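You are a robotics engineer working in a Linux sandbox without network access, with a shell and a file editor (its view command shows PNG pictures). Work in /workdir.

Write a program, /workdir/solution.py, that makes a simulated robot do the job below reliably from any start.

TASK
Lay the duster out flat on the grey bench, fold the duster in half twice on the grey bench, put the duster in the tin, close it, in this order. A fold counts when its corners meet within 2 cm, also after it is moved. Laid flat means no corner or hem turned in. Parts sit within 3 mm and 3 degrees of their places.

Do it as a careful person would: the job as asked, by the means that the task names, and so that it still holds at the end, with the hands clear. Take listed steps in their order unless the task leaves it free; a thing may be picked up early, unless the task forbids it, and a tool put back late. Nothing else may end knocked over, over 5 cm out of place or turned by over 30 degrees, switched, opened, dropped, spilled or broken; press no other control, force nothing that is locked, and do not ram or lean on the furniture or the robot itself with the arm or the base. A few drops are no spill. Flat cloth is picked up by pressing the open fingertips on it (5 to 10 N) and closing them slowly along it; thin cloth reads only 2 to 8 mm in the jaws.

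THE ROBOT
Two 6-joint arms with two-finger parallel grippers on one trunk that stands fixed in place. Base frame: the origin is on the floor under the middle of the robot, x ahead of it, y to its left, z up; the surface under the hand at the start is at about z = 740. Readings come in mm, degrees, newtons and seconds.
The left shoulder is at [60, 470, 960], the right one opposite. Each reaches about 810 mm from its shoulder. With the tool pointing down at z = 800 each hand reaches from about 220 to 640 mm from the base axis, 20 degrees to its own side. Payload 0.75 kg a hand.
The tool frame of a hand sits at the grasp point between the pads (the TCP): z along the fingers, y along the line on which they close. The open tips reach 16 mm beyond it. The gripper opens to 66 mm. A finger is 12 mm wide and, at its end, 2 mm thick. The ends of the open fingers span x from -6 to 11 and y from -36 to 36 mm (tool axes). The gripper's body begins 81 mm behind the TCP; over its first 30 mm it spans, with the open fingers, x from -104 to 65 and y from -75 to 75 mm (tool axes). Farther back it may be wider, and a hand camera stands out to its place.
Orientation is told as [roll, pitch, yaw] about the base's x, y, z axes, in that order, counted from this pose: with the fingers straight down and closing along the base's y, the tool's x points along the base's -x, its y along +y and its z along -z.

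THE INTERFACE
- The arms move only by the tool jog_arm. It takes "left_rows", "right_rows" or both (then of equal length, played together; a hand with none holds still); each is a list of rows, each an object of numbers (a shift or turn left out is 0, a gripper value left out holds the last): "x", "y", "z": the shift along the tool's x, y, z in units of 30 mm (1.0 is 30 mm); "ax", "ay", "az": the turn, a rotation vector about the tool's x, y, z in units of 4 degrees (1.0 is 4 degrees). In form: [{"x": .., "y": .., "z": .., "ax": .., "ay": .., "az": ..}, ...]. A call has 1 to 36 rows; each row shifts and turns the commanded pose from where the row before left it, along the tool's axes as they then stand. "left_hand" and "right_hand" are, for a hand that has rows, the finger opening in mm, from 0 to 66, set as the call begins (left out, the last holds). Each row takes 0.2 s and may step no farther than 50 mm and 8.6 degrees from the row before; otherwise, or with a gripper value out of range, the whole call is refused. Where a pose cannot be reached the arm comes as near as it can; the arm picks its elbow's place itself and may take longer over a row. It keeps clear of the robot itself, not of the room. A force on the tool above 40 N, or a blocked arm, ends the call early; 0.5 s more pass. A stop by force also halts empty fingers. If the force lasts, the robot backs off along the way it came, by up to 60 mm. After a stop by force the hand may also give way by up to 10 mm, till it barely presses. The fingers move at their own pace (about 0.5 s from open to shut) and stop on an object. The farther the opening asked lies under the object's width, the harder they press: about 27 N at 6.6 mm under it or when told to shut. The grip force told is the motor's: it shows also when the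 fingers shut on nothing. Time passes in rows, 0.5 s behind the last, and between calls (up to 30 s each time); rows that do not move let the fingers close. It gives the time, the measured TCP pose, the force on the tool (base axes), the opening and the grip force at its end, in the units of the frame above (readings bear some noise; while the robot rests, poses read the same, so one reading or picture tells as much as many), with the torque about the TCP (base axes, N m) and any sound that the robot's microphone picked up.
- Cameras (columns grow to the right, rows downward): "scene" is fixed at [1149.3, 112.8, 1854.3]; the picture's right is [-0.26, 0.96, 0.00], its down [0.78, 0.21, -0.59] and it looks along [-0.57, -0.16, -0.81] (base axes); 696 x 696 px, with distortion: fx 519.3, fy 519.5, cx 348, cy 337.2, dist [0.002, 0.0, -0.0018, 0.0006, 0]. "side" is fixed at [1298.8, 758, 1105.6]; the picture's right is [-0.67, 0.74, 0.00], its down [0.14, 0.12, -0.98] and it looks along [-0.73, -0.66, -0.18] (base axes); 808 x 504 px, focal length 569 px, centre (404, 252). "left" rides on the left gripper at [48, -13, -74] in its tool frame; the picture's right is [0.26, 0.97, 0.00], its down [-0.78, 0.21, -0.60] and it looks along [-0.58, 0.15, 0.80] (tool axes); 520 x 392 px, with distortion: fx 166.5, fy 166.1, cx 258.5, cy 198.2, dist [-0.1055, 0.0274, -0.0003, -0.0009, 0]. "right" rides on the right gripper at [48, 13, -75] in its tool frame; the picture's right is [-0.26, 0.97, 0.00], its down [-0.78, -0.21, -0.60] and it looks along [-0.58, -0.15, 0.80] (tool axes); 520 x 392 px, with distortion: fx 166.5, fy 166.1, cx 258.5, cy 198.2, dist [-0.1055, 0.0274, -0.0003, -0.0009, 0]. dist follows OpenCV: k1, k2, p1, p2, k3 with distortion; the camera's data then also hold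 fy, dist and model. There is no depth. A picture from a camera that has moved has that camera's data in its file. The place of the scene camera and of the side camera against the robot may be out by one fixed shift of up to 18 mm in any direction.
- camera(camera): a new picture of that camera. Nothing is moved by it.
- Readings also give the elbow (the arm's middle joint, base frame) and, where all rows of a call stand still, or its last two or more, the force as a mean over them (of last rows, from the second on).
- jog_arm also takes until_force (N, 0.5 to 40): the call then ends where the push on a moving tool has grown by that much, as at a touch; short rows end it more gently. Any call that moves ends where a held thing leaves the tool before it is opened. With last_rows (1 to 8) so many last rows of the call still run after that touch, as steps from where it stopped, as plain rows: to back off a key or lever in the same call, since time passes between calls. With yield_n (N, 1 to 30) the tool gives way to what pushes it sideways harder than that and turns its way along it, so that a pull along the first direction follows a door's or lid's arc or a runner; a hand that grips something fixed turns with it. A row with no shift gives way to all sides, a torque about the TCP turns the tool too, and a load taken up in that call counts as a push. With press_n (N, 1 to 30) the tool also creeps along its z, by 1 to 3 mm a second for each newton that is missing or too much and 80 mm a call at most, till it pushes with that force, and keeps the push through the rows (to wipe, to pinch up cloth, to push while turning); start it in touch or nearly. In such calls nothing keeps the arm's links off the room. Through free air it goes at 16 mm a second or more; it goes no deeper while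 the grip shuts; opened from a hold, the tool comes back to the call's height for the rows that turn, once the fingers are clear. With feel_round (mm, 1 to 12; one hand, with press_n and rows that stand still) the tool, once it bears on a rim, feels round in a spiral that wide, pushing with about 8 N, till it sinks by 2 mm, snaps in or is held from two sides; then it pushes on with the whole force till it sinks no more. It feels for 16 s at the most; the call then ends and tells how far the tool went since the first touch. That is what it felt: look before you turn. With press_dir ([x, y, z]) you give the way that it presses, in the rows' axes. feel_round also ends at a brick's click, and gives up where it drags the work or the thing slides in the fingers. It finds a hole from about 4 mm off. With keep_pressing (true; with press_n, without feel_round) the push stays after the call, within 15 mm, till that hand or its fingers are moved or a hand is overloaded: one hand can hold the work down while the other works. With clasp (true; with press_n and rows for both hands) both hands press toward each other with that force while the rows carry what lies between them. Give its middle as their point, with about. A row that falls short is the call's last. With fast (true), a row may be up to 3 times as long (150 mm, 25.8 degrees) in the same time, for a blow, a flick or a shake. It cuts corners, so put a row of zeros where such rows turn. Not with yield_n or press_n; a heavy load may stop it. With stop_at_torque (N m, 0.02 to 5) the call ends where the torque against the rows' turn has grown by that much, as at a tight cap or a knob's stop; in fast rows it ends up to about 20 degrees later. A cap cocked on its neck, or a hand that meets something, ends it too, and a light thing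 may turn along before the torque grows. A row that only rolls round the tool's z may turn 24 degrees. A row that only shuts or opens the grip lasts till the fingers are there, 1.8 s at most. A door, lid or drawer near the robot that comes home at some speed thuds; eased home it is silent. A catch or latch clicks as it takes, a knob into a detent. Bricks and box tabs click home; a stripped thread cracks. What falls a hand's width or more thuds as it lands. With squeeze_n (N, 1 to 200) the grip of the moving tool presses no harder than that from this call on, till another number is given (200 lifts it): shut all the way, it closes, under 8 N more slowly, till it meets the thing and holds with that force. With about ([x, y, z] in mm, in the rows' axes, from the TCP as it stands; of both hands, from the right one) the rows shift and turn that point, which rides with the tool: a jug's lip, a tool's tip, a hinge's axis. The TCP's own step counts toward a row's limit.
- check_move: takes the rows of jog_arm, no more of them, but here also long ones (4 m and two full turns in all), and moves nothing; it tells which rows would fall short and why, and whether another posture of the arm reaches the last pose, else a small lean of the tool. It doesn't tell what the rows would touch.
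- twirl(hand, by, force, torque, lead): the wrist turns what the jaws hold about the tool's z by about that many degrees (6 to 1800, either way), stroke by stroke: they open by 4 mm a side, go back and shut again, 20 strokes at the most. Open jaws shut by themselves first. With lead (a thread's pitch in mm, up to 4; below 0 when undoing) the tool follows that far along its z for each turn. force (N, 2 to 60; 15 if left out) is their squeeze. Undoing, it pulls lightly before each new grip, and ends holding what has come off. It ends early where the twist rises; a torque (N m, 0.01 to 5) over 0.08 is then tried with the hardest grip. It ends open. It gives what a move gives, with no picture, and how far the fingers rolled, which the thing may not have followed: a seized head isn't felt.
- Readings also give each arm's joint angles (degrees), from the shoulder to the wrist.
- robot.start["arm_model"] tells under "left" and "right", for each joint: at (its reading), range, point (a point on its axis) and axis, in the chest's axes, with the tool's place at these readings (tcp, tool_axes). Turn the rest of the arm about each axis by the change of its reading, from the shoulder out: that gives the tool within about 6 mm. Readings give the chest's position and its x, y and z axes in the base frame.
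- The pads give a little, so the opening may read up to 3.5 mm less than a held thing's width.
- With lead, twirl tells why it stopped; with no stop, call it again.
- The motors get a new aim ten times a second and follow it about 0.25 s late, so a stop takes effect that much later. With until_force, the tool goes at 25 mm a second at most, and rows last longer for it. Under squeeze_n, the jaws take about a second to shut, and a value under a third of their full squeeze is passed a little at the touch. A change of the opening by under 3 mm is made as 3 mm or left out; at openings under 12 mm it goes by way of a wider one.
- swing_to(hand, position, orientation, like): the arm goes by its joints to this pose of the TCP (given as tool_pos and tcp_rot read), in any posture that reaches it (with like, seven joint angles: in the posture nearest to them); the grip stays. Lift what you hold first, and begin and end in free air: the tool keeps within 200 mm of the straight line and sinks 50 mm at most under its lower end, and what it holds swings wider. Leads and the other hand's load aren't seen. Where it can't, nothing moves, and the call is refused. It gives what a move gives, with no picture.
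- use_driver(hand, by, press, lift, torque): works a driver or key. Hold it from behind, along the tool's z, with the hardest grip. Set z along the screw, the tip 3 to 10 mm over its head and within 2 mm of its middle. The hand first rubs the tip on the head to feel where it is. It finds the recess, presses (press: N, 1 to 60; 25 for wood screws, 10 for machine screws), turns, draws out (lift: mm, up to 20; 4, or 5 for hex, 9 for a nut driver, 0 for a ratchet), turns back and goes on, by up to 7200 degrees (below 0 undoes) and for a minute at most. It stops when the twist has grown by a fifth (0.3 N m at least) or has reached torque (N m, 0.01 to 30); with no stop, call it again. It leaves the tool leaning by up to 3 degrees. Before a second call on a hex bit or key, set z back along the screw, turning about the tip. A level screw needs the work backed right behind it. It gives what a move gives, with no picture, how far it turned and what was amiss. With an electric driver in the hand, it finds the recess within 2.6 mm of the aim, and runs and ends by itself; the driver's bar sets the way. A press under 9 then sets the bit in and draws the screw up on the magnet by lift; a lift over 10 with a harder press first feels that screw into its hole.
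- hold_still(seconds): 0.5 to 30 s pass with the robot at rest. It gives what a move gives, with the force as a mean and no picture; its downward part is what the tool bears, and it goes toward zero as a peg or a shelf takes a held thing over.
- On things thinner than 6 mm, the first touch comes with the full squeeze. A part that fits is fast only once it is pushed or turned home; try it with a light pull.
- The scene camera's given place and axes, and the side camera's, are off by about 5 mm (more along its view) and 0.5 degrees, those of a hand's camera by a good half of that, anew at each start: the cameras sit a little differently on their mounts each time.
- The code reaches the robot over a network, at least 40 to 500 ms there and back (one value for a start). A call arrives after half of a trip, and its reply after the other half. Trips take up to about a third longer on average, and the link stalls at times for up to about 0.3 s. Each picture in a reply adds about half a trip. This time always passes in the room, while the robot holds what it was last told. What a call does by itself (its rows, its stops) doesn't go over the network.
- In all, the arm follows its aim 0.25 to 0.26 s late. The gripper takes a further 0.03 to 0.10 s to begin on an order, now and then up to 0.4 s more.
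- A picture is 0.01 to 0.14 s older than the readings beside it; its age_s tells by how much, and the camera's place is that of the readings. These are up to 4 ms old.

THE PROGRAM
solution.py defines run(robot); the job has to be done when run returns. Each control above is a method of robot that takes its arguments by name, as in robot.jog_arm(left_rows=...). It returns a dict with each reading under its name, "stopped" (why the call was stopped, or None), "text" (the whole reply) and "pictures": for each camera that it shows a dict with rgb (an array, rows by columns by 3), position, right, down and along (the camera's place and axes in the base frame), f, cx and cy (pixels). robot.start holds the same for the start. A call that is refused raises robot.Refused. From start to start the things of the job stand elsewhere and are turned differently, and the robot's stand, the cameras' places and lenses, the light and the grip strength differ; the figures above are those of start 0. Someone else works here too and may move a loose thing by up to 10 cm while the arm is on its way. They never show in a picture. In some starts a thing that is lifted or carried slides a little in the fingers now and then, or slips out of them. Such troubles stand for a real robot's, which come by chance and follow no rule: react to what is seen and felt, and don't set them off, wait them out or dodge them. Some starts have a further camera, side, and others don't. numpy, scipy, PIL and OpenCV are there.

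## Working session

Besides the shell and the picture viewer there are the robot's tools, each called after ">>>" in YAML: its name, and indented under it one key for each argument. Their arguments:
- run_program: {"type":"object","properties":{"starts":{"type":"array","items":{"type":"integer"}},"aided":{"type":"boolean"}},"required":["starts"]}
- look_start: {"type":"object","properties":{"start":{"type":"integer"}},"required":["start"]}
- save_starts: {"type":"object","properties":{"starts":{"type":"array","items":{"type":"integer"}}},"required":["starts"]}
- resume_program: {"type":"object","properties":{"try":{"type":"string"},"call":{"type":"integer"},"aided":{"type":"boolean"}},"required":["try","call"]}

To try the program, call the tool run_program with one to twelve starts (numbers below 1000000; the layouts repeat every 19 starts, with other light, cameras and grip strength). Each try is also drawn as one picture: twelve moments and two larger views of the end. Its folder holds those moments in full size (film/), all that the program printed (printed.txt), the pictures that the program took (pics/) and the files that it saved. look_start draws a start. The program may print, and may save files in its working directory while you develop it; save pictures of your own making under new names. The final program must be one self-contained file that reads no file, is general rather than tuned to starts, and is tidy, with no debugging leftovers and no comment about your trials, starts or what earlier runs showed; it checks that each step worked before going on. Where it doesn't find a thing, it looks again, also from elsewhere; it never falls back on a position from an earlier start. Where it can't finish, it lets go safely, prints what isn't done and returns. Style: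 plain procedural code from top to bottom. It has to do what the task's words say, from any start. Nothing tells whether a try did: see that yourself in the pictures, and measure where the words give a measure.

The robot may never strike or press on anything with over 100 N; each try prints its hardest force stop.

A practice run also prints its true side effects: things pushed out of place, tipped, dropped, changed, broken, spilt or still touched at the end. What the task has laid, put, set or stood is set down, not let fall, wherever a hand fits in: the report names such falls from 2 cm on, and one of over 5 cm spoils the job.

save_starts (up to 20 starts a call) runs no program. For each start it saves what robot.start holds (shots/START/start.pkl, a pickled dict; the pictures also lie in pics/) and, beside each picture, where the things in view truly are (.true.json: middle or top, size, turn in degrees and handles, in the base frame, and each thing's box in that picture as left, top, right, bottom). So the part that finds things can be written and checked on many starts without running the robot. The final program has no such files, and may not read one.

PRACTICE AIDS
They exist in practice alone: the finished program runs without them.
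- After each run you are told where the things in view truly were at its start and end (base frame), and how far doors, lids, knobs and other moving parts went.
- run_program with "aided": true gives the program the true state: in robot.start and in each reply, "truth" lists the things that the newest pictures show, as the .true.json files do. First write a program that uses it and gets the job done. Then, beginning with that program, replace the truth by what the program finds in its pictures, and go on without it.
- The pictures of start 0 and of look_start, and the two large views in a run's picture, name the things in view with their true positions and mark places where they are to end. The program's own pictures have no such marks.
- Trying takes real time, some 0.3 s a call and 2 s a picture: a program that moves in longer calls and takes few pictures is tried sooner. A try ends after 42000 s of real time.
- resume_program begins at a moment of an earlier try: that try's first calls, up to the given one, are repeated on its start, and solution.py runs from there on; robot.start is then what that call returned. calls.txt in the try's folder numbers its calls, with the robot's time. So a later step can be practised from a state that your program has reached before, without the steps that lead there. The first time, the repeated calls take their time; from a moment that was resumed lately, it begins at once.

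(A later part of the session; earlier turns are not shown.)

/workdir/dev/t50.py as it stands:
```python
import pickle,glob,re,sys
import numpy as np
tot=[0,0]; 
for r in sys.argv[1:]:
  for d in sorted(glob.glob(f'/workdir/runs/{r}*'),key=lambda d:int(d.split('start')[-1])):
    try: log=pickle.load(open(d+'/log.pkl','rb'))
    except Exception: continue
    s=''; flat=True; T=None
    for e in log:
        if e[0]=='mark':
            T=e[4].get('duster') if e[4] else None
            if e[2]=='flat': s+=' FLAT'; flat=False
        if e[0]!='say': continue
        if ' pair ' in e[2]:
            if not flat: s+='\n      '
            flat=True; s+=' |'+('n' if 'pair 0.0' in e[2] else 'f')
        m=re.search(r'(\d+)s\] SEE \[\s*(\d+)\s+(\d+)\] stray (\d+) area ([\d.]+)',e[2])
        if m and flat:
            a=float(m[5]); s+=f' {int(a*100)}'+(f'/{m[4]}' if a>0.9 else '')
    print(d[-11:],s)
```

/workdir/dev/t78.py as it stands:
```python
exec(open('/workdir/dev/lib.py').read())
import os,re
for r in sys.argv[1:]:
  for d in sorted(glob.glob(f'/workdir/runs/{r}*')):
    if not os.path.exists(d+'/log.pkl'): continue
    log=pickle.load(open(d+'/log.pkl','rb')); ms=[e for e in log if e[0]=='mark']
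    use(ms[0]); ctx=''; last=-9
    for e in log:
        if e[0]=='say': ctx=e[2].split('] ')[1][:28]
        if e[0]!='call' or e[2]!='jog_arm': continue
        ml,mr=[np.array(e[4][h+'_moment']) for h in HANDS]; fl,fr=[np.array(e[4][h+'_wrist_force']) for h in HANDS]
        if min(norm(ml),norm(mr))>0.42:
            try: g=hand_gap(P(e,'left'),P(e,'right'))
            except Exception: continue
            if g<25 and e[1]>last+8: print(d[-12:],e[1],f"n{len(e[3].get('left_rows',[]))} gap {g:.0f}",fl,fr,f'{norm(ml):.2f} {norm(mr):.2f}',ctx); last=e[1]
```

>>> run_program:
  starts: [229,230,231,232,233,234,235,236,237,238,239,240]
  aided: true

```text
start 229: the program ran to its end; ended at 805 s after 527 calls; force stops 0; side effects: none; picture: runs/058_start229/film.png
truly, at the start (base frame, mm): duster middle [345.0, 72.0, 756.0], its own corners [[364.0, 211.0, 741.0], [345.0, 92.0, 741.0], [376.0, -70.0, 741.0], [310.0, 93.0, 775.0]], 33% lying open; grey bench top [480.0, 60.0, 740.0], turned -90.0 degrees; box top [355.0, -218.0, 744.0], turned -82.0 degrees; tin middle [355.0, -218.0, 762.0], turned -82.0 degrees; blue lid middle [442.0, 386.0, 757.0], turned -81.0 degrees
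truly, at the end (base frame, mm): duster middle [284.0, 57.0, 747.0], its own corners [[302.0, 136.0, 742.0], [298.0, 135.0, 741.0], [313.0, 126.0, 741.0], [345.0, 96.0, 741.0]], 24% lying open; grey bench top [480.0, 60.0, 740.0], turned -90.0 degrees; box top [355.0, -218.0, 744.0], turned -82.0 degrees; tin middle [355.0, -218.0, 762.0], turned -82.0 degrees; blue lid middle [520.0, 424.0, 757.0], turned -90.0 degrees
time limit
wall 4503

start 230: the program ran to its end; ended at 800 s after 628 calls; force stops 0; side effects: lens cloth is still touched; picture: runs/058_start230/film.png
truly, at the start (base frame, mm): duster middle [359.0, -28.0, 753.0], its own corners [[325.0, 112.0, 746.0], [345.0, 1.0, 741.0], [438.0, -126.0, 741.0], [462.0, -15.0, 742.0]], 43% lying open; grey bench top [480.0, 10.0, 740.0], turned -90.0 degrees; box top [409.0, -307.0, 744.0], turned 125.0 degrees; tin middle [409.0, -307.0, 762.0], turned 125.0 degrees; blue lid middle [428.0, 247.0, 757.0], turned -46.0 degrees
truly, at the end (base frame, mm): duster middle [487.0, 58.0, 746.0], its own corners [[407.0, 188.0, 741.0], [561.0, 124.0, 741.0], [503.0, -107.0, 740.0], [527.0, 93.0, 769.0]], 45% lying open; grey bench top [480.0, 10.0, 740.0], turned -90.0 degrees; box top [409.0, -307.0, 744.0], turned 125.0 degrees; tin middle [409.0, -307.0, 762.0], turned 125.0 degrees; blue lid middle [520.0, 434.0, 757.0], turned 1.0 degrees; etch cell leaflet middle [689.0, 260.0, 508.0], turned -90.0 degrees; polishing holder leaflet middle [689.0, -240.0, 508.0], turned -90.0 degrees
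time limit
wall 4722

start 231: the program ran to its end; ended at 577 s after 443 calls; force stops 0; side effects: none; picture: runs/058_start231/film.png
truly, at the start (base frame, mm): duster middle [409.0, 22.0, 753.0], its own corners [[375.0, 162.0, 746.0], [395.0, 51.0, 741.0], [488.0, -77.0, 741.0], [512.0, 35.0, 742.0]], 43% lying open; grey bench top [530.0, 60.0, 740.0], turned -90.0 degrees; box top [430.0, -221.0, 744.0], turned 4.0 degrees; tin middle [430.0, -221.0, 762.0], turned 4.0 degrees; blue lid middle [444.0, 279.0, 757.0], turned 154.0 degrees
truly, at the end (base frame, mm): duster middle [437.0, -211.0, 748.0], its own corners [[494.0, -158.0, 746.0], [499.0, -160.0, 745.0], [503.0, -167.0, 745.0], [495.0, -155.0, 747.0]], 27% lying open; grey bench top [530.0, 60.0, 740.0], turned -90.0 degrees; box top [430.0, -223.0, 744.0], turned 4.0 degrees; tin middle [430.0, -223.0, 762.0], turned 4.0 degrees; blue lid middle [432.0, -222.0, 796.0], turned -176.0 degrees
wall 2839

start 232: the program ran to its end; ended at 802 s after 509 calls; force stops 0; side effects: lens cloth is still touched; picture: runs/058_start232/film.png
truly, at the start (base frame, mm): duster middle [338.0, -73.0, 756.0], its own corners [[251.0, 5.0, 763.0], [324.0, -58.0, 741.0], [410.0, -187.0, 741.0], [436.0, -70.0, 741.0]], 35% lying open; grey bench top [530.0, -40.0, 740.0], turned -90.0 degrees; box top [465.0, -358.0, 744.0], turned -152.0 degrees; tin middle [465.0, -358.0, 762.0], turned -152.0 degrees; blue lid middle [468.0, 207.0, 757.0], turned 161.0 degrees
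truly, at the end (base frame, mm): duster middle [437.0, -12.0, 743.0], its own corners [[561.0, -127.0, 741.0], [519.0, 61.0, 741.0], [321.0, 117.0, 740.0], [316.0, -130.0, 741.0]], 91% lying open; grey bench top [530.0, -40.0, 740.0], turned -90.0 degrees; box top [465.0, -358.0, 744.0], turned -152.0 degrees; tin middle [465.0, -358.0, 762.0], turned -152.0 degrees; blue lid middle [534.0, 421.0, 757.0], turned 179.0 degrees; polishing holder leaflet middle [739.0, -290.0, 508.0], turned -90.0 degrees
time limit
wall 4219

start 233: the program ran to its end; ended at 656 s after 515 calls; force stops 0; side effects: none; picture: runs/058_start233/film.png
truly, at the start (base frame, mm): duster middle [448.0, 43.0, 756.0], its own corners [[451.0, 182.0, 741.0], [457.0, 78.0, 741.0], [494.0, -96.0, 741.0], [403.0, 54.0, 765.0]], 31% lying open; grey bench top [580.0, 60.0, 740.0], turned -90.0 degrees; box top [511.0, -316.0, 744.0], turned 20.0 degrees; tin middle [511.0, -316.0, 762.0], turned 20.0 degrees; blue lid middle [586.0, 414.0, 757.0], turned 135.0 degrees
truly, at the end (base frame, mm): duster middle [512.0, -326.0, 748.0], its own corners [[548.0, -251.0, 748.0], [548.0, -256.0, 745.0], [554.0, -264.0, 745.0], [544.0, -251.0, 748.0]], 28% lying open; grey bench top [580.0, 60.0, 740.0], turned -90.0 degrees; tin middle [513.0, -319.0, 762.0], turned 20.0 degrees; blue lid middle [514.0, -318.0, 796.0], turned -160.0 degrees
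wall 3479

start 234: the program ran to its end; ended at 774 s after 569 calls; force stops 0; side effects: none; picture: runs/058_start234/film.png
truly, at the start (base frame, mm): duster middle [318.0, -52.0, 757.0], its own corners [[219.0, 22.0, 763.0], [317.0, -34.0, 741.0], [417.0, -150.0, 741.0], [406.0, -26.0, 741.0]], 33% lying open; grey bench top [530.0, -40.0, 740.0], turned -90.0 degrees; box top [470.0, -388.0, 744.0], turned -26.0 degrees; tin middle [470.0, -388.0, 762.0], turned -26.0 degrees; blue lid middle [432.0, 176.0, 757.0], turned -83.0 degrees
truly, at the end (base frame, mm): duster middle [465.0, -391.0, 747.0], its own corners [[541.0, -361.0, 746.0], [541.0, -362.0, 745.0], [541.0, -367.0, 745.0], [539.0, -365.0, 748.0]], 29% lying open; grey bench top [530.0, -40.0, 740.0], turned -90.0 degrees; box top [469.0, -390.0, 744.0], turned -26.0 degrees; tin middle [469.0, -390.0, 762.0], turned -26.0 degrees; blue lid middle [470.0, -389.0, 796.0], turned -116.0 degrees
wall 3637

start 235: the program ran to its end; ended at 481 s after 307 calls; force stops 0; side effects: none; picture: runs/058_start235/film.png
truly, at the start (base frame, mm): duster middle [361.0, -36.0, 752.0], its own corners [[300.0, 99.0, 741.0], [356.0, -4.0, 741.0], [433.0, -153.0, 741.0], [464.0, -67.0, 741.0]], 42% lying open; grey bench top [480.0, 10.0, 740.0], turned -90.0 degrees; box top [400.0, -286.0, 744.0], turned 97.0 degrees; tin middle [400.0, -286.0, 762.0], turned 97.0 degrees; blue lid middle [297.0, 244.0, 757.0], turned 171.0 degrees
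truly, at the end (base frame, mm): duster middle [407.0, -287.0, 747.0], its own corners [[460.0, -228.0, 747.0], [459.0, -225.0, 747.0], [457.0, -225.0, 746.0], [458.0, -231.0, 745.0]], 28% lying open; grey bench top [480.0, 10.0, 740.0], turned -90.0 degrees; box top [400.0, -286.0, 744.0], turned 97.0 degrees; tin middle [400.0, -286.0, 762.0], turned 97.0 degrees; blue lid middle [400.0, -285.0, 796.0], turned -173.0 degrees
wall 2286

start 236: the program ran to its end; ended at 802 s after 467 calls; force stops 0; side effects: lens cloth is still touched; picture: runs/058_start236/film.png
truly, at the start (base frame, mm): duster middle [382.0, -6.0, 754.0], its own corners [[311.0, 94.0, 778.0], [377.0, 20.0, 741.0], [446.0, -96.0, 743.0], [494.0, -4.0, 741.0]], 41% lying open; grey bench top [530.0, 10.0, 740.0], turned -90.0 degrees; box top [366.0, -283.0, 744.0], turned 105.0 degrees; tin middle [366.0, -283.0, 762.0], turned 105.0 degrees; blue lid middle [415.0, 270.0, 757.0], turned 126.0 degrees
truly, at the end (base frame, mm): duster middle [405.0, 37.0, 742.0], its own corners [[454.0, 161.0, 742.0], [454.0, 164.0, 741.0], [460.0, -84.0, 741.0], [458.0, -85.0, 741.0]], 51% lying open; grey bench top [530.0, 10.0, 740.0], turned -90.0 degrees; box top [366.0, -283.0, 744.0], turned 105.0 degrees; tin middle [366.0, -283.0, 762.0], turned 105.0 degrees; blue lid middle [530.0, 428.0, 757.0], turned -180.0 degrees
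time limit
wall 3858

start 237: the program ran to its end; ended at 608 s after 442 calls; force stops 0; side effects: none; picture: runs/058_start237/film.png
truly, at the start (base frame, mm): duster middle [421.0, -62.0, 752.0], its own corners [[322.0, 0.0, 743.0], [413.0, -58.0, 740.0], [526.0, -152.0, 741.0], [513.0, -21.0, 741.0]], 36% lying open; grey bench top [530.0, -40.0, 740.0], turned -90.0 degrees; box top [375.0, -369.0, 744.0], turned -90.0 degrees; tin middle [375.0, -369.0, 762.0], turned -90.0 degrees; blue lid middle [424.0, 225.0, 757.0], turned 33.0 degrees
truly, at the end (base frame, mm): duster middle [378.0, -363.0, 747.0], its own corners [[438.0, -307.0, 749.0], [436.0, -304.0, 746.0], [435.0, -306.0, 745.0], [431.0, -308.0, 745.0]], 29% lying open; grey bench top [530.0, -40.0, 740.0], turned -90.0 degrees; box top [372.0, -375.0, 744.0], turned -90.0 degrees; tin middle [372.0, -375.0, 762.0], turned -90.0 degrees; blue lid middle [373.0, -374.0, 796.0], turned 90.0 degrees
wall 2861

start 238: the program ran to its end; ended at 456 s after 339 calls; force stops 0; side effects: none; picture: runs/058_start238/film.png
truly, at the start (base frame, mm): duster middle [424.0, -12.0, 754.0], its own corners [[335.0, 52.0, 742.0], [423.0, 8.0, 741.0], [515.0, -77.0, 742.0], [535.0, 8.0, 743.0]], 38% lying open; grey bench top [530.0, -40.0, 740.0], turned -90.0 degrees; box top [398.0, -328.0, 744.0], turned -101.0 degrees; tin middle [398.0, -328.0, 762.0], turned -101.0 degrees; blue lid middle [511.0, 324.0, 757.0], turned 135.0 degrees
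truly, at the end (base frame, mm): duster middle [406.0, -319.0, 747.0], its own corners [[472.0, -270.0, 746.0], [475.0, -276.0, 745.0], [476.0, -286.0, 745.0], [470.0, -271.0, 747.0]], 28% lying open; grey bench top [530.0, -40.0, 740.0], turned -90.0 degrees; box top [398.0, -332.0, 744.0], turned -101.0 degrees; tin middle [398.0, -332.0, 762.0], turned -101.0 degrees; blue lid middle [397.0, -331.0, 796.0], turned 169.0 degrees
wall 2067

start 239: the program ran to its end; ended at 371 s after 274 calls; force stops 0; side effects: none; picture: runs/058_start239/film.png
truly, at the start (base frame, mm): duster middle [369.0, 59.0, 755.0], its own corners [[266.0, 112.0, 746.0], [358.0, 67.0, 741.0], [473.0, -27.0, 741.0], [452.0, 119.0, 741.0]], 38% lying open; grey bench top [530.0, 60.0, 740.0], turned -90.0 degrees; box top [408.0, -233.0, 744.0], turned -91.0 degrees; tin middle [408.0, -233.0, 762.0], turned -91.0 degrees; blue lid middle [515.0, 325.0, 757.0], turned 143.0 degrees
truly, at the end (base frame, mm): duster middle [411.0, -236.0, 747.0], its own corners [[472.0, -180.0, 746.0], [469.0, -181.0, 745.0], [469.0, -187.0, 745.0], [472.0, -184.0, 748.0]], 28% lying open; grey bench top [530.0, 60.0, 740.0], turned -90.0 degrees; box top [408.0, -234.0, 744.0], turned -91.0 degrees; tin middle [408.0, -234.0, 762.0], turned -91.0 degrees; blue lid middle [409.0, -232.0, 796.0], turned 179.0 degrees
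wall 1774

start 240: the program ran to its end; ended at 454 s after 355 calls; force stops 0; side effects: none; picture: runs/058_start240/film.png
truly, at the start (base frame, mm): duster middle [359.0, -128.0, 753.0], its own corners [[325.0, 12.0, 746.0], [345.0, -99.0, 741.0], [438.0, -227.0, 741.0], [462.0, -115.0, 742.0]], 43% lying open; grey bench top [480.0, -90.0, 740.0], turned -90.0 degrees; box top [406.0, -460.0, 744.0], turned -22.0 degrees; tin middle [406.0, -460.0, 762.0], turned -22.0 degrees; blue lid middle [486.0, 170.0, 757.0], turned 112.0 degrees
truly, at the end (base frame, mm): duster middle [409.0, -474.0, 747.0], its own corners [[483.0, -446.0, 747.0], [483.0, -441.0, 746.0], [482.0, -444.0, 745.0], [482.0, -449.0, 745.0]], 28% lying open; grey bench top [480.0, -90.0, 740.0], turned -90.0 degrees; box top [404.0, -463.0, 744.0], turned -22.0 degrees; tin middle [404.0, -463.0, 762.0], turned -22.0 degrees; blue lid middle [404.0, -463.0, 796.0], turned 68.0 degrees
wall 2312
```

```bash
cd /workdir && python3 dev/f3.py 058 2>&1 | tail -80
```

```text
== 58_start229
 FLAT@314 pinch [1.7, 0.0]
   347 see [226 233] s15 [192 242 244 245 325 327]
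 FLAT@382
   413 see [121 242] s8 [1 5 246 246 247 247] d1.5 b:4.2/0(5,235-238) n:2.1/33(5,239-241) d:2.1/33(6,172-173) n:3.1/33(6,157-162) n:4.0/11(7,159-164) uneven [-1.2 -2. ] [165.4 164.5]
   470 see [127 116] s11 [5 6 10 14 17 22] packet [131.6 124.8] 0.95
   478 see [127 116] s11 [5 6 10 14 17 22]
== 58_start230
 FLAT@117
   143 see [136 248] s10 [8 13 237 245 246 254] d11.0 d3.0 b:3.1/0(13,234-248) n:2.0/6(8,236-249) d:2.0/6(7,224-231) n:1.9/32(30,207-234) n:2.4/2(34,197-234)
   204 see [156 201] s50 [11 34 199 210 224 235]
   216 see [147 214] s38 [11 33 206 216 233 243]
   222 see [147 214] s38 [11 33 206 216 233 243]
== 58_start231
 FLAT@227
   254 see [136 244] s17 [11 22 242 244 248 250] d16.0 d6.6 d-0.7 d7.0 b:2.5/0(6,244-247) n:0.0/22(6,244-247)
   308 see [121 242] s6 [2 6 244 245 246 247]
   320 see [120 246] s5 [2 6 244 244 246 246] d2.0 b:3.4/4(6,235-238) n:2.5/33(6,234-239) d:2.5/33(5,172-175) n:3.9/33(6,158-163) n:4.0/12(6,159-165) uneven [-7.7 3.3] [166.1 158.6]
   375 see [124 123] s11 [3 5 5 6 6 8] packet [125. 124.7] 0.95 taken 3.1 [3 4 4 6 6 8]
   405 see [120 122] s6 [3 5 7 8 13 15] packet [124. 124.1] 0.95
== 58_start232

== 58_start233
 FLAT@320 pinch [1.4, 0.0]
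   348 see [221 238] s21 [200 231 240 241 315 330]
 FLAT@360
   387 see [119 243] s6 [3 3 241 242 244 245] d4.0 d3.0 b:3.1/4(3,234-238) n:2.7/34(3,231-234) d:2.7/33(3,165-169) n:4.1/33(2,158-160) n:3.7/10(3,158-162) uneven [-6.2 0.6] [161.9 155.2]
   448 see [122 118] s10 [2 4 4 8 9 9] packet [123. 122.4] 0.96 taken 2.7 [2 3 4 9 9 10]
   478 see [121 126] s4 [4 6 7 10 15 17] packet [125.6 126.9] 0.95
== 58_start234
 FLAT@423
   449 see [120 245] s9 [4 5 243 247 248 252] d3.3 b:2.3/13(4,236-241) n:2.6/33(3,235-239) d:2.6/33(4,166-172) n:4.3/33(4,160-163) n:4.0/9(3,163-165) uneven [-3.6 4.7] [160.7 157.8]
   502 see [123 122] s10 [3 4 4 5 7 7] packet [124.5 124.8] 0.96 taken 2.6 [4 4 6 6 8 8]
   532 see [120 122] s5 [2 4 5 5 5 7] packet [124.4 121.8] 0.96
== 58_start235
 FLAT@157
   184 see [121 244] s5 [4 4 244 245 246 247] d1.7 b:3.2/4(4,231-234) n:2.5/32(3,231-234) d:2.5/32(4,148-151) n:4.1/32(4,159-162) n:3.9/12(3,161-163) uneven [7.3 -7.7] [165.9 150.9]
   238 see [119 119] s7 [1 2 3 3 4 4] packet [123.1 122.9] 0.97 taken 2.8 [1 2 3 3 3 4]
   268 see [121 124] s5 [2 3 4 4 6 6] packet [122.4 126.3] 0.97
== 58_start236
 FLAT@405
   436 see [120 242] s5 [1 4 244 245 246 247] d5.0 d1.1 b:2.9/3(3,236-240)
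== 58_start237
 FLAT@209 pinch [1.7, 0.0]
   234 see [223 238] s13 [199 241 244 247 329 330]
 FLAT@258 pinch [1.7, 0.0]
   285 see [224 239] s18 [200 236 244 248 325 332]
 FLAT@297
   326 see [121 244] s5 [5 7 244 247 248 251] d3.4 b:2.5/15(4,233-236) n:2.5/24(4,232-236) d:2.5/24(5,164-170) n:4.4/24(4,161-165) n:4.4/12(5,161-165) uneven [2.9 -16. ] [172. 155.3]
   376 see [121 122] s4 [1 2 3 7 7 8] packet [125.3 123. ] 0.96 taken 3.4 [1 2 3 8 8 9]
   404 see [121 123] s4 [3 4 5 6 7 9] packet [123. 124.] 0.97
== 58_start238
 FLAT@113 pinch [1.9, 0.0]
   146 see [218 241] s12 [199 239 242 248 326 330]
 FLAT@158
   189 see [119 243] s4 [1 3 246 246 248 248] d3.0 b:2.6/12(3,238-242) n:2.6/25(3,238-241) d:2.6/25(4,181-184) n:3.3/25(3,158-161) n:4.4/7(4,160-164) uneven [1. -4.8] [165.2 155.5]
   241 see [125 116] s9 [2 4 5 8 11 12] packet [126.1 123.8] 0.96 taken 3.3 [2 4 5 6 10 11]
   270 see [122 123] s4 [2 7 7 10 16 17] packet [124.9 126.1] 0.95
== 58_start239
 FLAT@109
   137 see [138 245] s7 [6 7 243 243 246 246] d15.0 d6.0 d3.0 b:2.3/25(5,234-239) n:3.0/25(4,231-236) d:3.0/25(4,159-164) n:3.0/25(4,160-161) n:4.2/7(4,162-163) uneven [2.8 5.7] [173.6 154.9]
   207 see [121 122] s12 [2 4 5 5 7 8] packet [123.6 126. ] 0.96 taken 3.0 [2 6 6 7 9 9]
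   236 see [121 123] s4 [3 4 5 5 6 8] packet [125. 121.9] 0.97
== 58_start240
 FLAT@114
   140 see [129 241] s6 [4 6 240 242 243 245] d8.7 d5.1 d2.0 b:3.1/4(3,231-233) n:2.4/34(2,237-237) d:2.4/32(3,166-167) n:3.7/33(3,157-160) n:4.1/10(4,166-172) uneven [22.5 -2.1] [160. 165.7]
   205 see [121 166] s13 [2 4 164 166 168 170]
   216 see [123 226] s26 [3 5 199 200 204 205] d5.6 d4.9 d1.7 b:3.1/9(5,210-217) n:2.7/33(5,210-216) d:2.7/33(4,140-145) n:3.7/33(5,158-165) n:4.1/15(5,159-167) uneven [7.5 5. ] [163.6 160.3]
   285 see [124 114] s7 [2 2 3 5 6 8] packet [124.5 124.7] 0.97 taken 2.7 [2 3 3 6 7 9]
   315 see [121 124] s4 [3 3 4 5 5 8] packet [126.4 122.5] 0.97
```

```bash
cd /workdir && python3 dev/t50.py 058 2>&1 | tail -40; python3 dev/t78.py 058 2>&1 | tail; wc -l src/*.py; ls runs/058* | head -30
```

```text
58_start229  42 |f 46 |n 70 71 75 75 75 |f 55 |n 67 95/9 97/8 FLAT FLAT
       |n
58_start230  49 |f 90 95/21 96/16 98/8 FLAT
       |f 45 |n 51 |f 51 |f 44 |f 45 |f 37 |n 37 |n 37 |n 45 |f 45 |f 43 |f
58_start231  50 |f 77 81 75 87 86 93/14 90 97/12 |n 91/14 96/20 100/6 FLAT
58_start232  37 |f 35 |f 30 |n 61 67 71 73 78 80 87 86 |n 74 92/36 94/41 89 93/36 |n 91/36 89 96/31 95/28 97/32 |f 79 80 84 85
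58_start233  34 |f 32 |n 26 |f 34 |n 54 |f 51 |f 68 98/5 FLAT FLAT
58_start234  37 |f 68 79 77 89 90 93/18 93/15 92/15 |f 82 92/26 93/24 95/21 96/18 96/18 |f 68 89 90 92/27 92/27 92/27 |n 95/10 97/11 100/5 FLAT
58_start235  45 |f 63 |n 92/30 90 102/6 FLAT
58_start236  41 |f 75 87 90 96/44 89 93/41 |f 81 94/30 100/15 101/16 101/14 |n 76 79 101/16 100/17 101/15 |f 56 93/13 94/12 101/3 FLAT
58_start237  34 |f 36 |f 36 |f 36 48 |n 73 81 91/18 97/6 FLAT FLAT FLAT
58_start238  37 |f 67 84 91/19 99/8 FLAT FLAT
58_start239  43 |f 86 100/8 101/7 FLAT
58_start240  46 |f 64 |n 100/7 FLAT
058_start230 45 n6 gap 20 [-2.6  5.5 12.4] [-5.2 -6.4  8.1] 0.43 0.43 pair 180.0 r c3/8 l c0/9
  269 src/a_geometry.py
  209 src/b_things.py
  192 src/c_motion.py
  169 src/d_cloth.py
  192 src/e_grips.py
  295 src/f_flatten.py
  329 src/g_fold.py
  147 src/h_lid.py
   42 src/i_main.py
 1844 total
runs/058_start229:
calls.txt
film
film.png
log.pkl
pics
printed.txt
solution.py

runs/058_start230:
calls.txt
film
film.png
log.pkl
pics
printed.txt
solution.py

runs/058_start231:
calls.txt
film
film.png
log.pkl
pics
printed.txt
solution.py

runs/058_start232:
calls.txt
film
```

```bash
cd /workdir && cat src/a_geometry.py src/b_things.py
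```

```text
"""Lays the duster flat, folds it twice, puts it in the tin and closes the tin.

Lengths are in mm and angles in degrees, in the robot's base frame. A pose is a pair
(place of the fingertips' middle, tool axes as columns).
"""
import itertools
import math
from types import SimpleNamespace

import cv2
import numpy as np
from scipy.ndimage import gaussian_filter1d
from scipy.spatial.transform import Rotation
from scipy.special import expit

HANDS = ("left", "right")
SIDE = {"left": 1.0, "right": -1.0}
JOINTS = [0, 1, 3, 4, 5, 6]
UP = np.array([0.0, 0.0, 1.0])
DOWN_POSE = np.diag([-1.0, 1.0, -1.0])
TIP = np.array([3.0, 0.0, 16.0])            # the middle between the fingertips, in tool axes
OPEN = 66.0
PATIENCE = 4000.0                           # seconds after which no new attempt is begun

BENCH_Z = 740.0
BENCH_HALF = (342.0, 592.0)
LID_HALF, LID_TOP, LID_PLATE = 87.0, 6.0, 1.0
TIN_HALF, TIN_INSIDE, TIN_HEIGHT, TIN_FLOOR = 85.0, 82.0, 43.5, 4.0
DUSTER = 245.0

FINGER_EDGES = (((6.5, 33.0, 16.0), (0.5, 33.0, 16.0), (0, -1, 0)),        # tool axes: from, to, outward
                ((-1.7, 33.0, 13.0), (-5.9, 33.0, -9.0), (-1, -0.5, 0)),
                ((8.9, 37.0, 13.0), (13.1, 44.0, -6.0), (1, 0, 0.3)))

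S = SimpleNamespace()           # all that the program knows about the robot and the room


class Trouble(Exception):
    """The job cannot be carried on."""


class OutOfReach(Trouble):
    """A move was not begun because the arm does not reach one of its poses."""


# ---------------------------------------------------------------- geometry

def unit(v):
    v = np.asarray(v, float)
    return v / (np.linalg.norm(v, axis=-1, keepdims=True) + 1e-12)


def norm(v):
    return float(np.linalg.norm(v))


def wrap(angle, period=360.0):
    return (angle + period / 2) % period - period / 2


def heading(v):
    return math.degrees(math.atan2(v[1], v[0]))


def toward(angle):
    return np.array([math.cos(math.radians(angle)), math.sin(math.radians(angle))])


def across(v):
    """The vector turned a quarter turn to the left, seen from above."""
    return np.array([-v[1], v[0]])


def above(xy, height):
    return np.array([xy[0], xy[1], BENCH_Z + height])


def turn(vector):
    return cv2.Rodrigues(np.radians(np.asarray(vector, float)))[0]


def turn_between(a, b):
    """The rotation vector that takes axes a to axes b."""
    return Rotation.from_matrix(b @ a.T).as_rotvec(degrees=True)


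def grip_axes(yaw, lean=0.0, roll=0.0):
    """Tool axes with the camera looking toward yaw and the tips leaning that way by lean."""
    return turn([0, 0, yaw]) @ turn([0, -lean, 0]) @ turn([roll, 0, 0]) @ DOWN_POSE


def shifted(pose, by):
    return pose[0] + np.asarray(by, float), pose[1]


def turned(pose, by):
    return pose[0], turn(by) @ pose[1]


def tilted(pose, way, angle):
    """The pose with the hand's body swung about the fingertips toward the heading way."""
    return turned(pose, np.r_[across(toward(way)), 0.0] * angle)


def between(a, b, share):
    return a[0] + share * (b[0] - a[0]), turn(share * turn_between(a[1], b[1])) @ a[1]


def carried(pose, start, end):
    """The hand's pose when the thing that it holds has gone from one (x, y, yaw) to another."""
    spin = turn([0.0, 0.0, end[2] - start[2]])
    return spin @ (pose[0] - np.r_[start[:2], 0.0]) + np.r_[end[:2], 0.0], spin @ pose[1]


# ---------------------------------------------------------------- the arms' kinematics

def load_arm(hand, start):
    model, chest = start["arm_model"][hand], np.array(start["chest position"], float)
    u, _, vt = np.linalg.svd(np.array(model["tool_axes"], float).T)
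    arm = SimpleNamespace(
        at=np.array(model["at"], float)[JOINTS], limits=np.array(model["range"], float)[JOINTS],
        points=np.array(model["point"], float)[JOINTS] + chest,
        axes=unit(np.array(model["axis"], float)[JOINTS]),
        tcp=np.array(model["tcp"], float) + chest, tool=u @ vt,
        offset=np.zeros(6), mount_error=np.zeros(6))
    picture = start["pictures"][hand]
    arm.mount = (arm.tool.T @ (picture["position"] - arm.tcp), arm.tool.T @ camera_axes(picture).T)
    return arm


def forward(arm, q):
    """TCP, tool axes and their change with each joint (mm and degrees a degree)."""
    rot, shift, axes, points = np.eye(3), np.zeros(3), [], []
    for axis, point, angle in zip(arm.axes, arm.points, q - arm.at):
        axes.append(rot @ axis)
        points.append(rot @ point + shift)
        step = turn(axis * angle)
        shift, rot = shift + rot @ (point - step @ point), rot @ step
    tcp = rot @ arm.tcp + shift
    rates = np.vstack([np.radians(np.cross(axes, tcp - np.array(points))).T, np.array(axes).T])
    return tcp, rot @ arm.tool, rates


def inverse(arm, tcp, axes):
    """Joint angles, elbow up, for a TCP pose; None where the arm does not reach it."""
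    shoulder, elbow, wrist = arm.points[1], arm.points[2], arm.points[4]
    upper, fore = norm(elbow - shoulder), norm(wrist - elbow)

    def outline(reach):
        span = norm(reach)
        rise = math.asin(reach[2] / span) + math.acos((upper**2 + span**2 - fore**2) / (2 * upper * span))
        bend = math.acos((upper**2 + fore**2 - span**2) / (2 * upper * fore))
        return np.array([heading(reach) * arm.axes[0][2], -math.degrees(rise), -math.degrees(bend)])

    reach = tcp - axes @ arm.tool.T @ (arm.tcp - wrist) - shoulder
    if not 100 < norm(reach) < upper + fore - 1:
        return None
    q = arm.at.copy()
    q[:3] += outline(reach) - outline(wrist - shoulder)
    q[3:] = 0.0, 90.0, 0.0
    _, now, rates = forward(arm, q)
    along, sideways, pointing = rates[3:, 3], rates[3:, 4], axes[:, 2]
    q[4] = math.degrees(math.acos(np.clip(pointing @ along * np.sign(along @ reach), -1, 1)))
    flat = unit(pointing - along * (pointing @ along))
    q[3] = math.degrees(math.atan2(np.cross(now[:, 2], flat) @ along, now[:, 2] @ flat))
    _, now, rates = forward(arm, q)
    q[5] = turn_between(now, axes) @ rates[3:, 5]
    for _ in range(2):
        place, now, rates = forward(arm, q)
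        q += np.linalg.lstsq(rates, np.r_[tcp - place, turn_between(now, axes)], rcond=1e-4)[0]
    return q


def joints_for(hand, pose, margin=3.0):
    """The joint readings at which the fingertips truly are at the pose, or None."""
    arm = S.arm[hand]
    q = inverse(arm, pose[0] - pose[1] @ TIP, pose[1])
    if q is None:
        return None
    q = q - arm.offset
    inside = (q > arm.limits[:, 0] + margin) & (q < arm.limits[:, 1] - margin)
    return q if inside.all() and q[4] > 12 and abs(q[3]) < 125 else None


def pose_at(hand, q):
    """Where the fingertips truly are at these joint readings."""
    tcp, axes, _ = forward(S.arm[hand], q + S.arm[hand].offset)
    return tcp + axes @ TIP, axes


# ---------------------------------------------------------------- cameras

def camera_axes(picture):
    u, _, vt = np.linalg.svd(np.array([picture["right"], picture["down"], picture["along"]], float))
    return u @ vt


def make_view(name, picture):
    """A picture with its colours scaled so that the bench is white, and its camera."""
    rgb = picture["rgb"].astype(np.float32)
    soft = cv2.GaussianBlur(rgb, (0, 0), 2).reshape(-1, 3)[::5]
    low, high = soft.min(1), soft.max(1)
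    grey = (low > 80) & (high < 1.35 * low) & (soft[:, 1] > 0.94 * soft[:, 0])
    white = np.median(soft[grey], 0) if grey.sum() > 200 else np.full(3, 180.0)
    view = SimpleNamespace(
        name=name, image=rgb / white.astype(np.float32), q=None,
        told=(np.array(picture["position"], float), camera_axes(picture).T),
        focal=np.array([picture["f"], picture.get("fy", picture["f"])], float),
        middle=np.array([picture["cx"], picture["cy"]], float),
        dist=np.array(picture.get("dist", np.zeros(5)), float))
    if name in HANDS:
        place, axes = S.arm[name].mount
        tool = view.told[1] @ axes.T
        view.q = inverse(S.arm[name], view.told[0] - tool @ place, tool)
    place_camera(view)
    return view


def place_camera(view, play=0.0):
    """Sets the view's true place and axes from the calibration."""
    if view.name in HANDS:
        arm = S.arm[view.name]
        tcp, tool, rates = forward(arm, view.q + arm.offset + play)
        view.place = tcp + tool @ (arm.mount[0] + arm.mount_error[:3])
        view.axes = tool @ turn(arm.mount_error[3:]) @ arm.mount[1]
        view.tcp, view.tool = tcp, tool
        view.rates = np.vstack([rates[:3] + np.radians(np.cross(rates[3:].T, view.place - tcp)).T, rates[3:]])
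    else:
        view.place = view.told[0] + S.scene_error[:3]
        view.axes = turn(S.scene_error[3:]) @ view.told[1]


def project(view, points):
    local = (np.asarray(points, float) - view.place) @ view.axes
    depth = np.maximum(local[..., 2], 1e-3)
    x, y = np.clip(local[..., 0] / depth, -4, 4), np.clip(local[..., 1] / depth, -4, 4)
    k1, k2, p1, p2, k3 = view.dist
    r2 = x * x + y * y
    gain = 1 + r2 * (k1 + r2 * (k2 + r2 * k3))
    bent = [x * gain + 2 * p1 * x * y + p2 * (r2 + 2 * x * x), y * gain + 2 * p2 * x * y + p1 * (r2 + 2 * y * y)]
    return np.stack(bent, -1) * view.focal + view.middle


def sample(image, pixels):
    pixels = pixels.astype(np.float32)
    return cv2.remap(image, pixels[..., 0], pixels[..., 1], cv2.INTER_LINEAR)


def plan_view(view, low, high, height, step):
    """The picture as seen from above on a level plane: rows run along x, columns along y."""
    x, y = np.meshgrid(np.arange(low[0], high[0], step), np.arange(low[1], high[1], step), indexing="ij")
    return sample(view.image, project(view, np.stack([x, y, np.full(x.shape, BENCH_Z + height)], -1)))


def is_grey(c, least=0.55):
    return (c.min(-1) > least) & (c.max(-1) < 1.25 * c.min(-1))


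def is_blue(c):
    return (c[..., 2] > 1.5 * c[..., 0]) & (c[..., 1] > 1.12 * c[..., 0]) & (c[..., 2] > 0.3)


def is_dark(c):
    return c.max(-1) < 0.36


def is_purple(c):
    return (c[..., 0] > 1.08 * c[..., 1] + 0.01) & (c[..., 2] > 1.3 * c[..., 1] + 0.03)


# ---------------------------------------------------------------- finding the bench, the lid and the tin

def square_corners(thing, half):
    a, b = half * toward(thing[2]), half * toward(thing[2] + 90)
    return thing[:2] + np.array([a + b, b - a, -a - b, a - b])


def bench_limits(margin=0.0):
    reach = np.array(BENCH_HALF) - margin
    return S.things["bench"][:2] - reach, S.things["bench"][:2] + reach


def find_bench(view):
    """The bench's (x, y, yaw): the place where grey lies inside its outline and none outside."""
    step, low = 4.0, np.array([0.0, -900.0])
    plan = plan_view(view, low, (1100.0, 900.0), 0.0, step)
    other = is_blue(plan) | (is_dark(plan) & (plan.max(-1) > 0))
    evidence = is_grey(plan, 0.7).astype(np.float32) - other
    inside = np.full([int(2 * half / step) - 10 for half in BENCH_HALF], 0.03, np.float32)
    shape = np.pad(np.pad(inside, 5, constant_values=1), 5, constant_values=-1)
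    match = cv2.matchTemplate(evidence.astype(np.float32), shape, cv2.TM_CCORR)
    best = np.array(np.unravel_index(match.argmax(), match.shape))
    return np.r_[low + step * (best + (np.array(shape.shape) - 1) / 2), 0.0]


def match_polygons(evidence, polygons, step):
    """For each place, the mean evidence inside the polygons (mm round it) less that in a band round them."""
    radius = int(190 / step)
    mask = np.zeros((2 * radius + 1,) * 2, np.uint8)
    for polygon in polygons:
        cv2.fillPoly(mask, [np.round((polygon[:, ::-1] / step + radius) * 16).astype(np.int32)], 1, shift=4)
    band = cv2.dilate(mask, np.ones((7, 7), np.uint8)) - mask
    shape = (mask / mask.sum() - band / band.sum()).astype(np.float32)
    return cv2.matchTemplate(np.pad(evidence.astype(np.float32), radius), shape, cv2.TM_CCORR)


def best_square(match_at, low, step):
    """Score and (x, y, yaw) of the best match over all turns of a square."""
    best = -np.inf, None
    for yaw in np.arange(-45.0, 45.0, 3.0):
        match = match_at(yaw)
        if match.max() > best[0]:
            best = match.max(), np.r_[low + step * np.array(np.unravel_index(match.argmax(), match.shape)), yaw]
    return best


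def find_lid(view, height=LID_TOP):
    low, high = bench_limits(5.0)
    blue = is_blue(plan_view(view, low, high, height, 3.0))
    score, lid = best_square(
        lambda yaw: match_polygons(blue, [square_corners(np.array([0, 0, yaw]), LID_HALF)], 3.0), low, 3.0)
    return lid if score > 0.5 else None


def find_tin(view):
    """Looks for the tin's sharp rim and its four walls, which are darker than the bench."""
    low, high = bench_limits(5.0)
    plan = plan_view(view, low, high, TIN_HEIGHT, 3.0)
    light = plan.mean(-1)
    other = cv2.dilate((is_blue(plan) | is_purple(plan) | (plan.max(-1) < 0.27)).astype(np.uint8), np.ones((3, 3)))
    shade = np.clip(1 - light / cv2.dilate(cv2.blur(light, (3, 3)), np.ones((25, 25))).clip(0.5), 0, 0.5)
    sharp = np.clip(cv2.morphologyEx(light, cv2.MORPH_GRADIENT, np.ones((3, 3))), 0, 0.25)
    shade, sharp = np.where(other, 0.05, shade), np.where(other, 0.03, sharp)
    score, tin = 0.0, (low + high) / 2
    for _ in range(2):
        lean = (view.place[:2] - tin[:2]) * TIN_HEIGHT / (view.place[2] - BENCH_Z)

        def match_at(yaw):
            rim = square_corners(np.array([0, 0, yaw]), TIN_INSIDE + 2)
            edges = [rim[[i - 1, i]] for i in range(4)]
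            walls = [np.vstack([edge, edge[::-1] + lean]) for edge in edges]
            return match_polygons(shade, walls, 3.0) + 2 * match_polygons(sharp, edges, 3.0)

        score, tin = best_square(match_at, low, 3.0)
    return tin if score > 0.15 else None


def outline_points(name, thing, view, lift=0.0):
    """Points on the thing's straight edges as the view sees them, and their outward directions."""
    halves = {"bench": BENCH_HALF, "lid": (LID_HALF,) * 2, "tin": (TIN_INSIDE,) * 2}[name]
    points, normals = [], []
    for k in range(4):
        out, length = toward(thing[2] + 90 * k), halves[(k + 1) % 2] - 13
        middle = thing[:2] + halves[k % 2] * out
        facing = (view.place[:2] - middle) @ out / (view.place[2] - BENCH_Z - lift)
        if facing > {"bench": np.inf, "lid": 0.3, "tin": -0.2}[name]:
            continue
        height = {"bench": 0.0, "lid": LID_TOP - LID_PLATE * (facing > 0), "tin": TIN_HEIGHT}[name] + lift
        for along in np.linspace(-length, length, 40 if name == "bench" else 20):
            points.append(above(middle + along * across(out), height))
            normals.append(np.r_[out, 0.0])
    points, normals = np.reshape(points, (-1, 3)), np.reshape(normals, (-1, 3))
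    return points, np.cross(UP, normals), normals


def finger_points(view):
    """Points on the outline of the open fingertips, with the edges' and the outward directions."""
    points, tangents, normals = [], [], []
    for side in (1.0, -1.0):
        for start, end, out in FINGER_EDGES:
            start, end, out = (np.array(v) * [1, side, 1] for v in (start, end, out))
            for share in np.linspace(0, 1, 6):
                points.append(start + share * (end - start))
                tangents.append(unit(end - start))
                normals.append(out)
    return view.tcp + np.array(points) @ view.tool.T, np.array(tangents) @ view.tool.T, np.array(normals) @ view.tool.T


def edge_misses(view, name, points, tangents, normals, reach):
    """Seeks each edge point within reach pixels. Gives the points found, by how many pixels
    the model lies outside them, and how that changes as a point moves."""
    if not len(points):
        return points, np.zeros(0), points
    at = project(view, points)
    along = unit(project(view, points + tangents) - at)
    out = along[:, ::-1] * [1, -1]
    out *= np.sign(((project(view, points + normals) - at) * out).sum(1))[:, None]
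    gap = 5 if view.name == "scene" or name == "finger" else 7
    steps = np.arange(-2 * reach - gap, 2 * reach + gap + 1) / 2
    line = at[:, None] + steps[None, :, None] * out[:, None]
    profile = sum(sample(view.image, line + side * along[:, None]) for side in (-1.0, 0.0, 1.0)) / 3
    slope = 2 * gaussian_filter1d(profile[..., 0], 1.5, axis=1, order=1)[:, gap:-gap]
    inner, outer = profile[:, :-2 * gap], profile[:, 2 * gap:]
    if name == "bench":
        slope, fits = -slope, is_grey(inner) & is_blue(outer)
        if view.name == "scene":
            fits |= is_grey(inner) & (outer.min(-1) < 0.45) & (normals[:, :1] > -0.5)
    elif name == "lid":
        fits = is_blue(inner) & is_grey(outer, 0.45)
    elif name == "tin":
        fits = is_grey(outer) & (inner.max(-1) > 0.27) & ~is_blue(inner)
    else:
        fits = is_dark(inner) & (outer.min(-1) > 0.55)
    rows = np.arange(len(points))
    best = np.clip((slope * fits).argmax(1), 1, slope.shape[1] - 2)
    before, peak, after = slope[rows, best - 1], slope[rows, best], slope[rows, best + 1]
    found = fits[rows, best] & (peak > 0.03) & (peak >= before) & (peak >= after)
    found &= unit(points - view.place) @ view.axes[:, 2] > 0.45
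    misses = -(steps[gap:-gap][best] + 0.25 * (before - after) / np.minimum(before - 2 * peak + after, -1e-6))
    rates = np.stack([((project(view, points + 0.1 * e) - at) * out).sum(1) * 10 for e in np.eye(3)], 1)
    return points[found], misses[found], rates[found]


def thing_rates(thing, points, rates):
    """How edge misses change with the thing's x, y and yaw."""
    return np.c_[rates[:, :2], np.radians(np.cross(points - above(thing, 0), rates)[:, 2])]


def fit_thing(name, thing, view, lift=0.0, loose=False):
    """Refines a thing's (x, y, yaw) on its edges; if loose, its height and slant too. Gives it with the number of
    edge points that agree and with how much higher than told its four corners are."""
    x = np.r_[thing, 0.0, 0.0, 0.0]
    firmness = np.array([0.01, 0.01, 0.05] + [0.02 if loose else 1e6] * 3)
    for reach in (12, 12, 8, 5, 3, 2):
        points, tangents, normals = outline_points(name, x[:3], view, lift)
        points[:, 2] += x[3] + (points[:, :2] - x[:2]) @ x[4:] / LID_HALF
        points, misses, rates = edge_misses(view, name, points, tangents, normals, reach)
        rows = np.c_[thing_rates(x, points, rates), rates[:, 2], rates[:, 2:] * (points[:, :2] - x[:2]) / LID_HALF]
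        weights = 1 / (1 + (misses / max(0.6, reach / 3)) ** 2)
        x -= np.linalg.solve(np.diag(firmness) + rows.T @ (rows * weights[:, None]), rows.T @ (weights * misses))
    return x[:3], int((abs(misses) < 1.2).sum()), x[3] + (square_corners(x, LID_HALF) - x[:2]) @ x[4:] / LID_HALF


def adjust(views):
    """Fits the arms' joint offsets, all cameras' places and the three things to the edges in the views.
    Gives for each camera the share of its edge points that agree."""
    spreads = {"scene": [14, 14, 14, 0.5, 0.5, 0.5]}
    spreads.update({(view.name, name): [0.2] for view in views for name in list(S.things) + ["finger"]})
    spreads.update({name: [60, 60, 10] for name in S.things})
    spreads.update({hand: [0.7, 0.8, 1.0, 2.5, 2.5, 3, 2.5, 2.5, 3, 0.3, 0.3, 0.3] for hand in HANDS})
    spreads.update({i: [0.07, 0.1, 0.1, 0.25, 0.2, 0.15] for i in range(len(views))})
    ends = np.cumsum([len(s) for s in spreads.values()])
    part = {key: slice(end - len(spreads[key]), end) for key, end in zip(spreads, ends)}
    firmness = 1 / np.concatenate(list(spreads.values())) ** 2
    first, x = {name: thing.copy() for name, thing in S.things.items()}, np.zeros(ends[-1])
    for reach in (30, 30, 24, 18, 12, 8, 6, 4, 3, 3, 2, 2, 0):
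        S.scene_error = x[part["scene"]].copy()
        for hand in HANDS:
            S.arm[hand].offset, S.arm[hand].mount_error = np.split(x[part[hand]].copy(), 2)
        S.things = {name: first[name] + x[part[name]] for name in first}
        normal, pull, agree = np.diag(firmness), -firmness * x, {}
        for i, view in enumerate(views):
            place_camera(view, x[part[i]])
            on_hand = view.name in HANDS
            for name in list(S.things) + ["finger"] * on_hand:
                model = finger_points(view) if name == "finger" else outline_points(name, S.things[name], view)
                span = max(3, reach if on_hand else reach // 4)
                points, misses, rates = edge_misses(view, name, *model, min(span, 10) if name == "finger" else span)
                if len(points) < 5:
                    continue
                rows = np.zeros((len(points), len(x)))
                camera = -np.c_[rates, np.radians(np.cross(points - view.place, rates))]
                blur = part[view.name, name].start
                rows[:, blur], misses = 1.0, misses + x[blur]
                if on_hand:
                    rows[:, part[view.name]][:, 6:] = np.c_[camera[:, :3] @ view.tool, camera[:, 3:] @ view.tool]
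                else:
                    rows[:, part["scene"]] = camera
                if name != "finger":
                    rows[:, part[name]] = thing_rates(S.things[name], points, rates)
                    agree.setdefault(view.name, []).extend(abs(misses) < 1.0)
                    if on_hand:
                        rows[:, part[view.name]][:, :6] = rows[:, part[i]] = camera @ view.rates
                weights = 1 / (1 + (misses / max(0.5, span / 3)) ** 2)
                normal += rows.T @ (rows * weights[:, None])
                pull -= rows.T @ (weights * misses)
        x += np.linalg.solve(normal, pull)
    return {name: (float(np.mean(good)), len(good)) for name, good in agree.items()}
```

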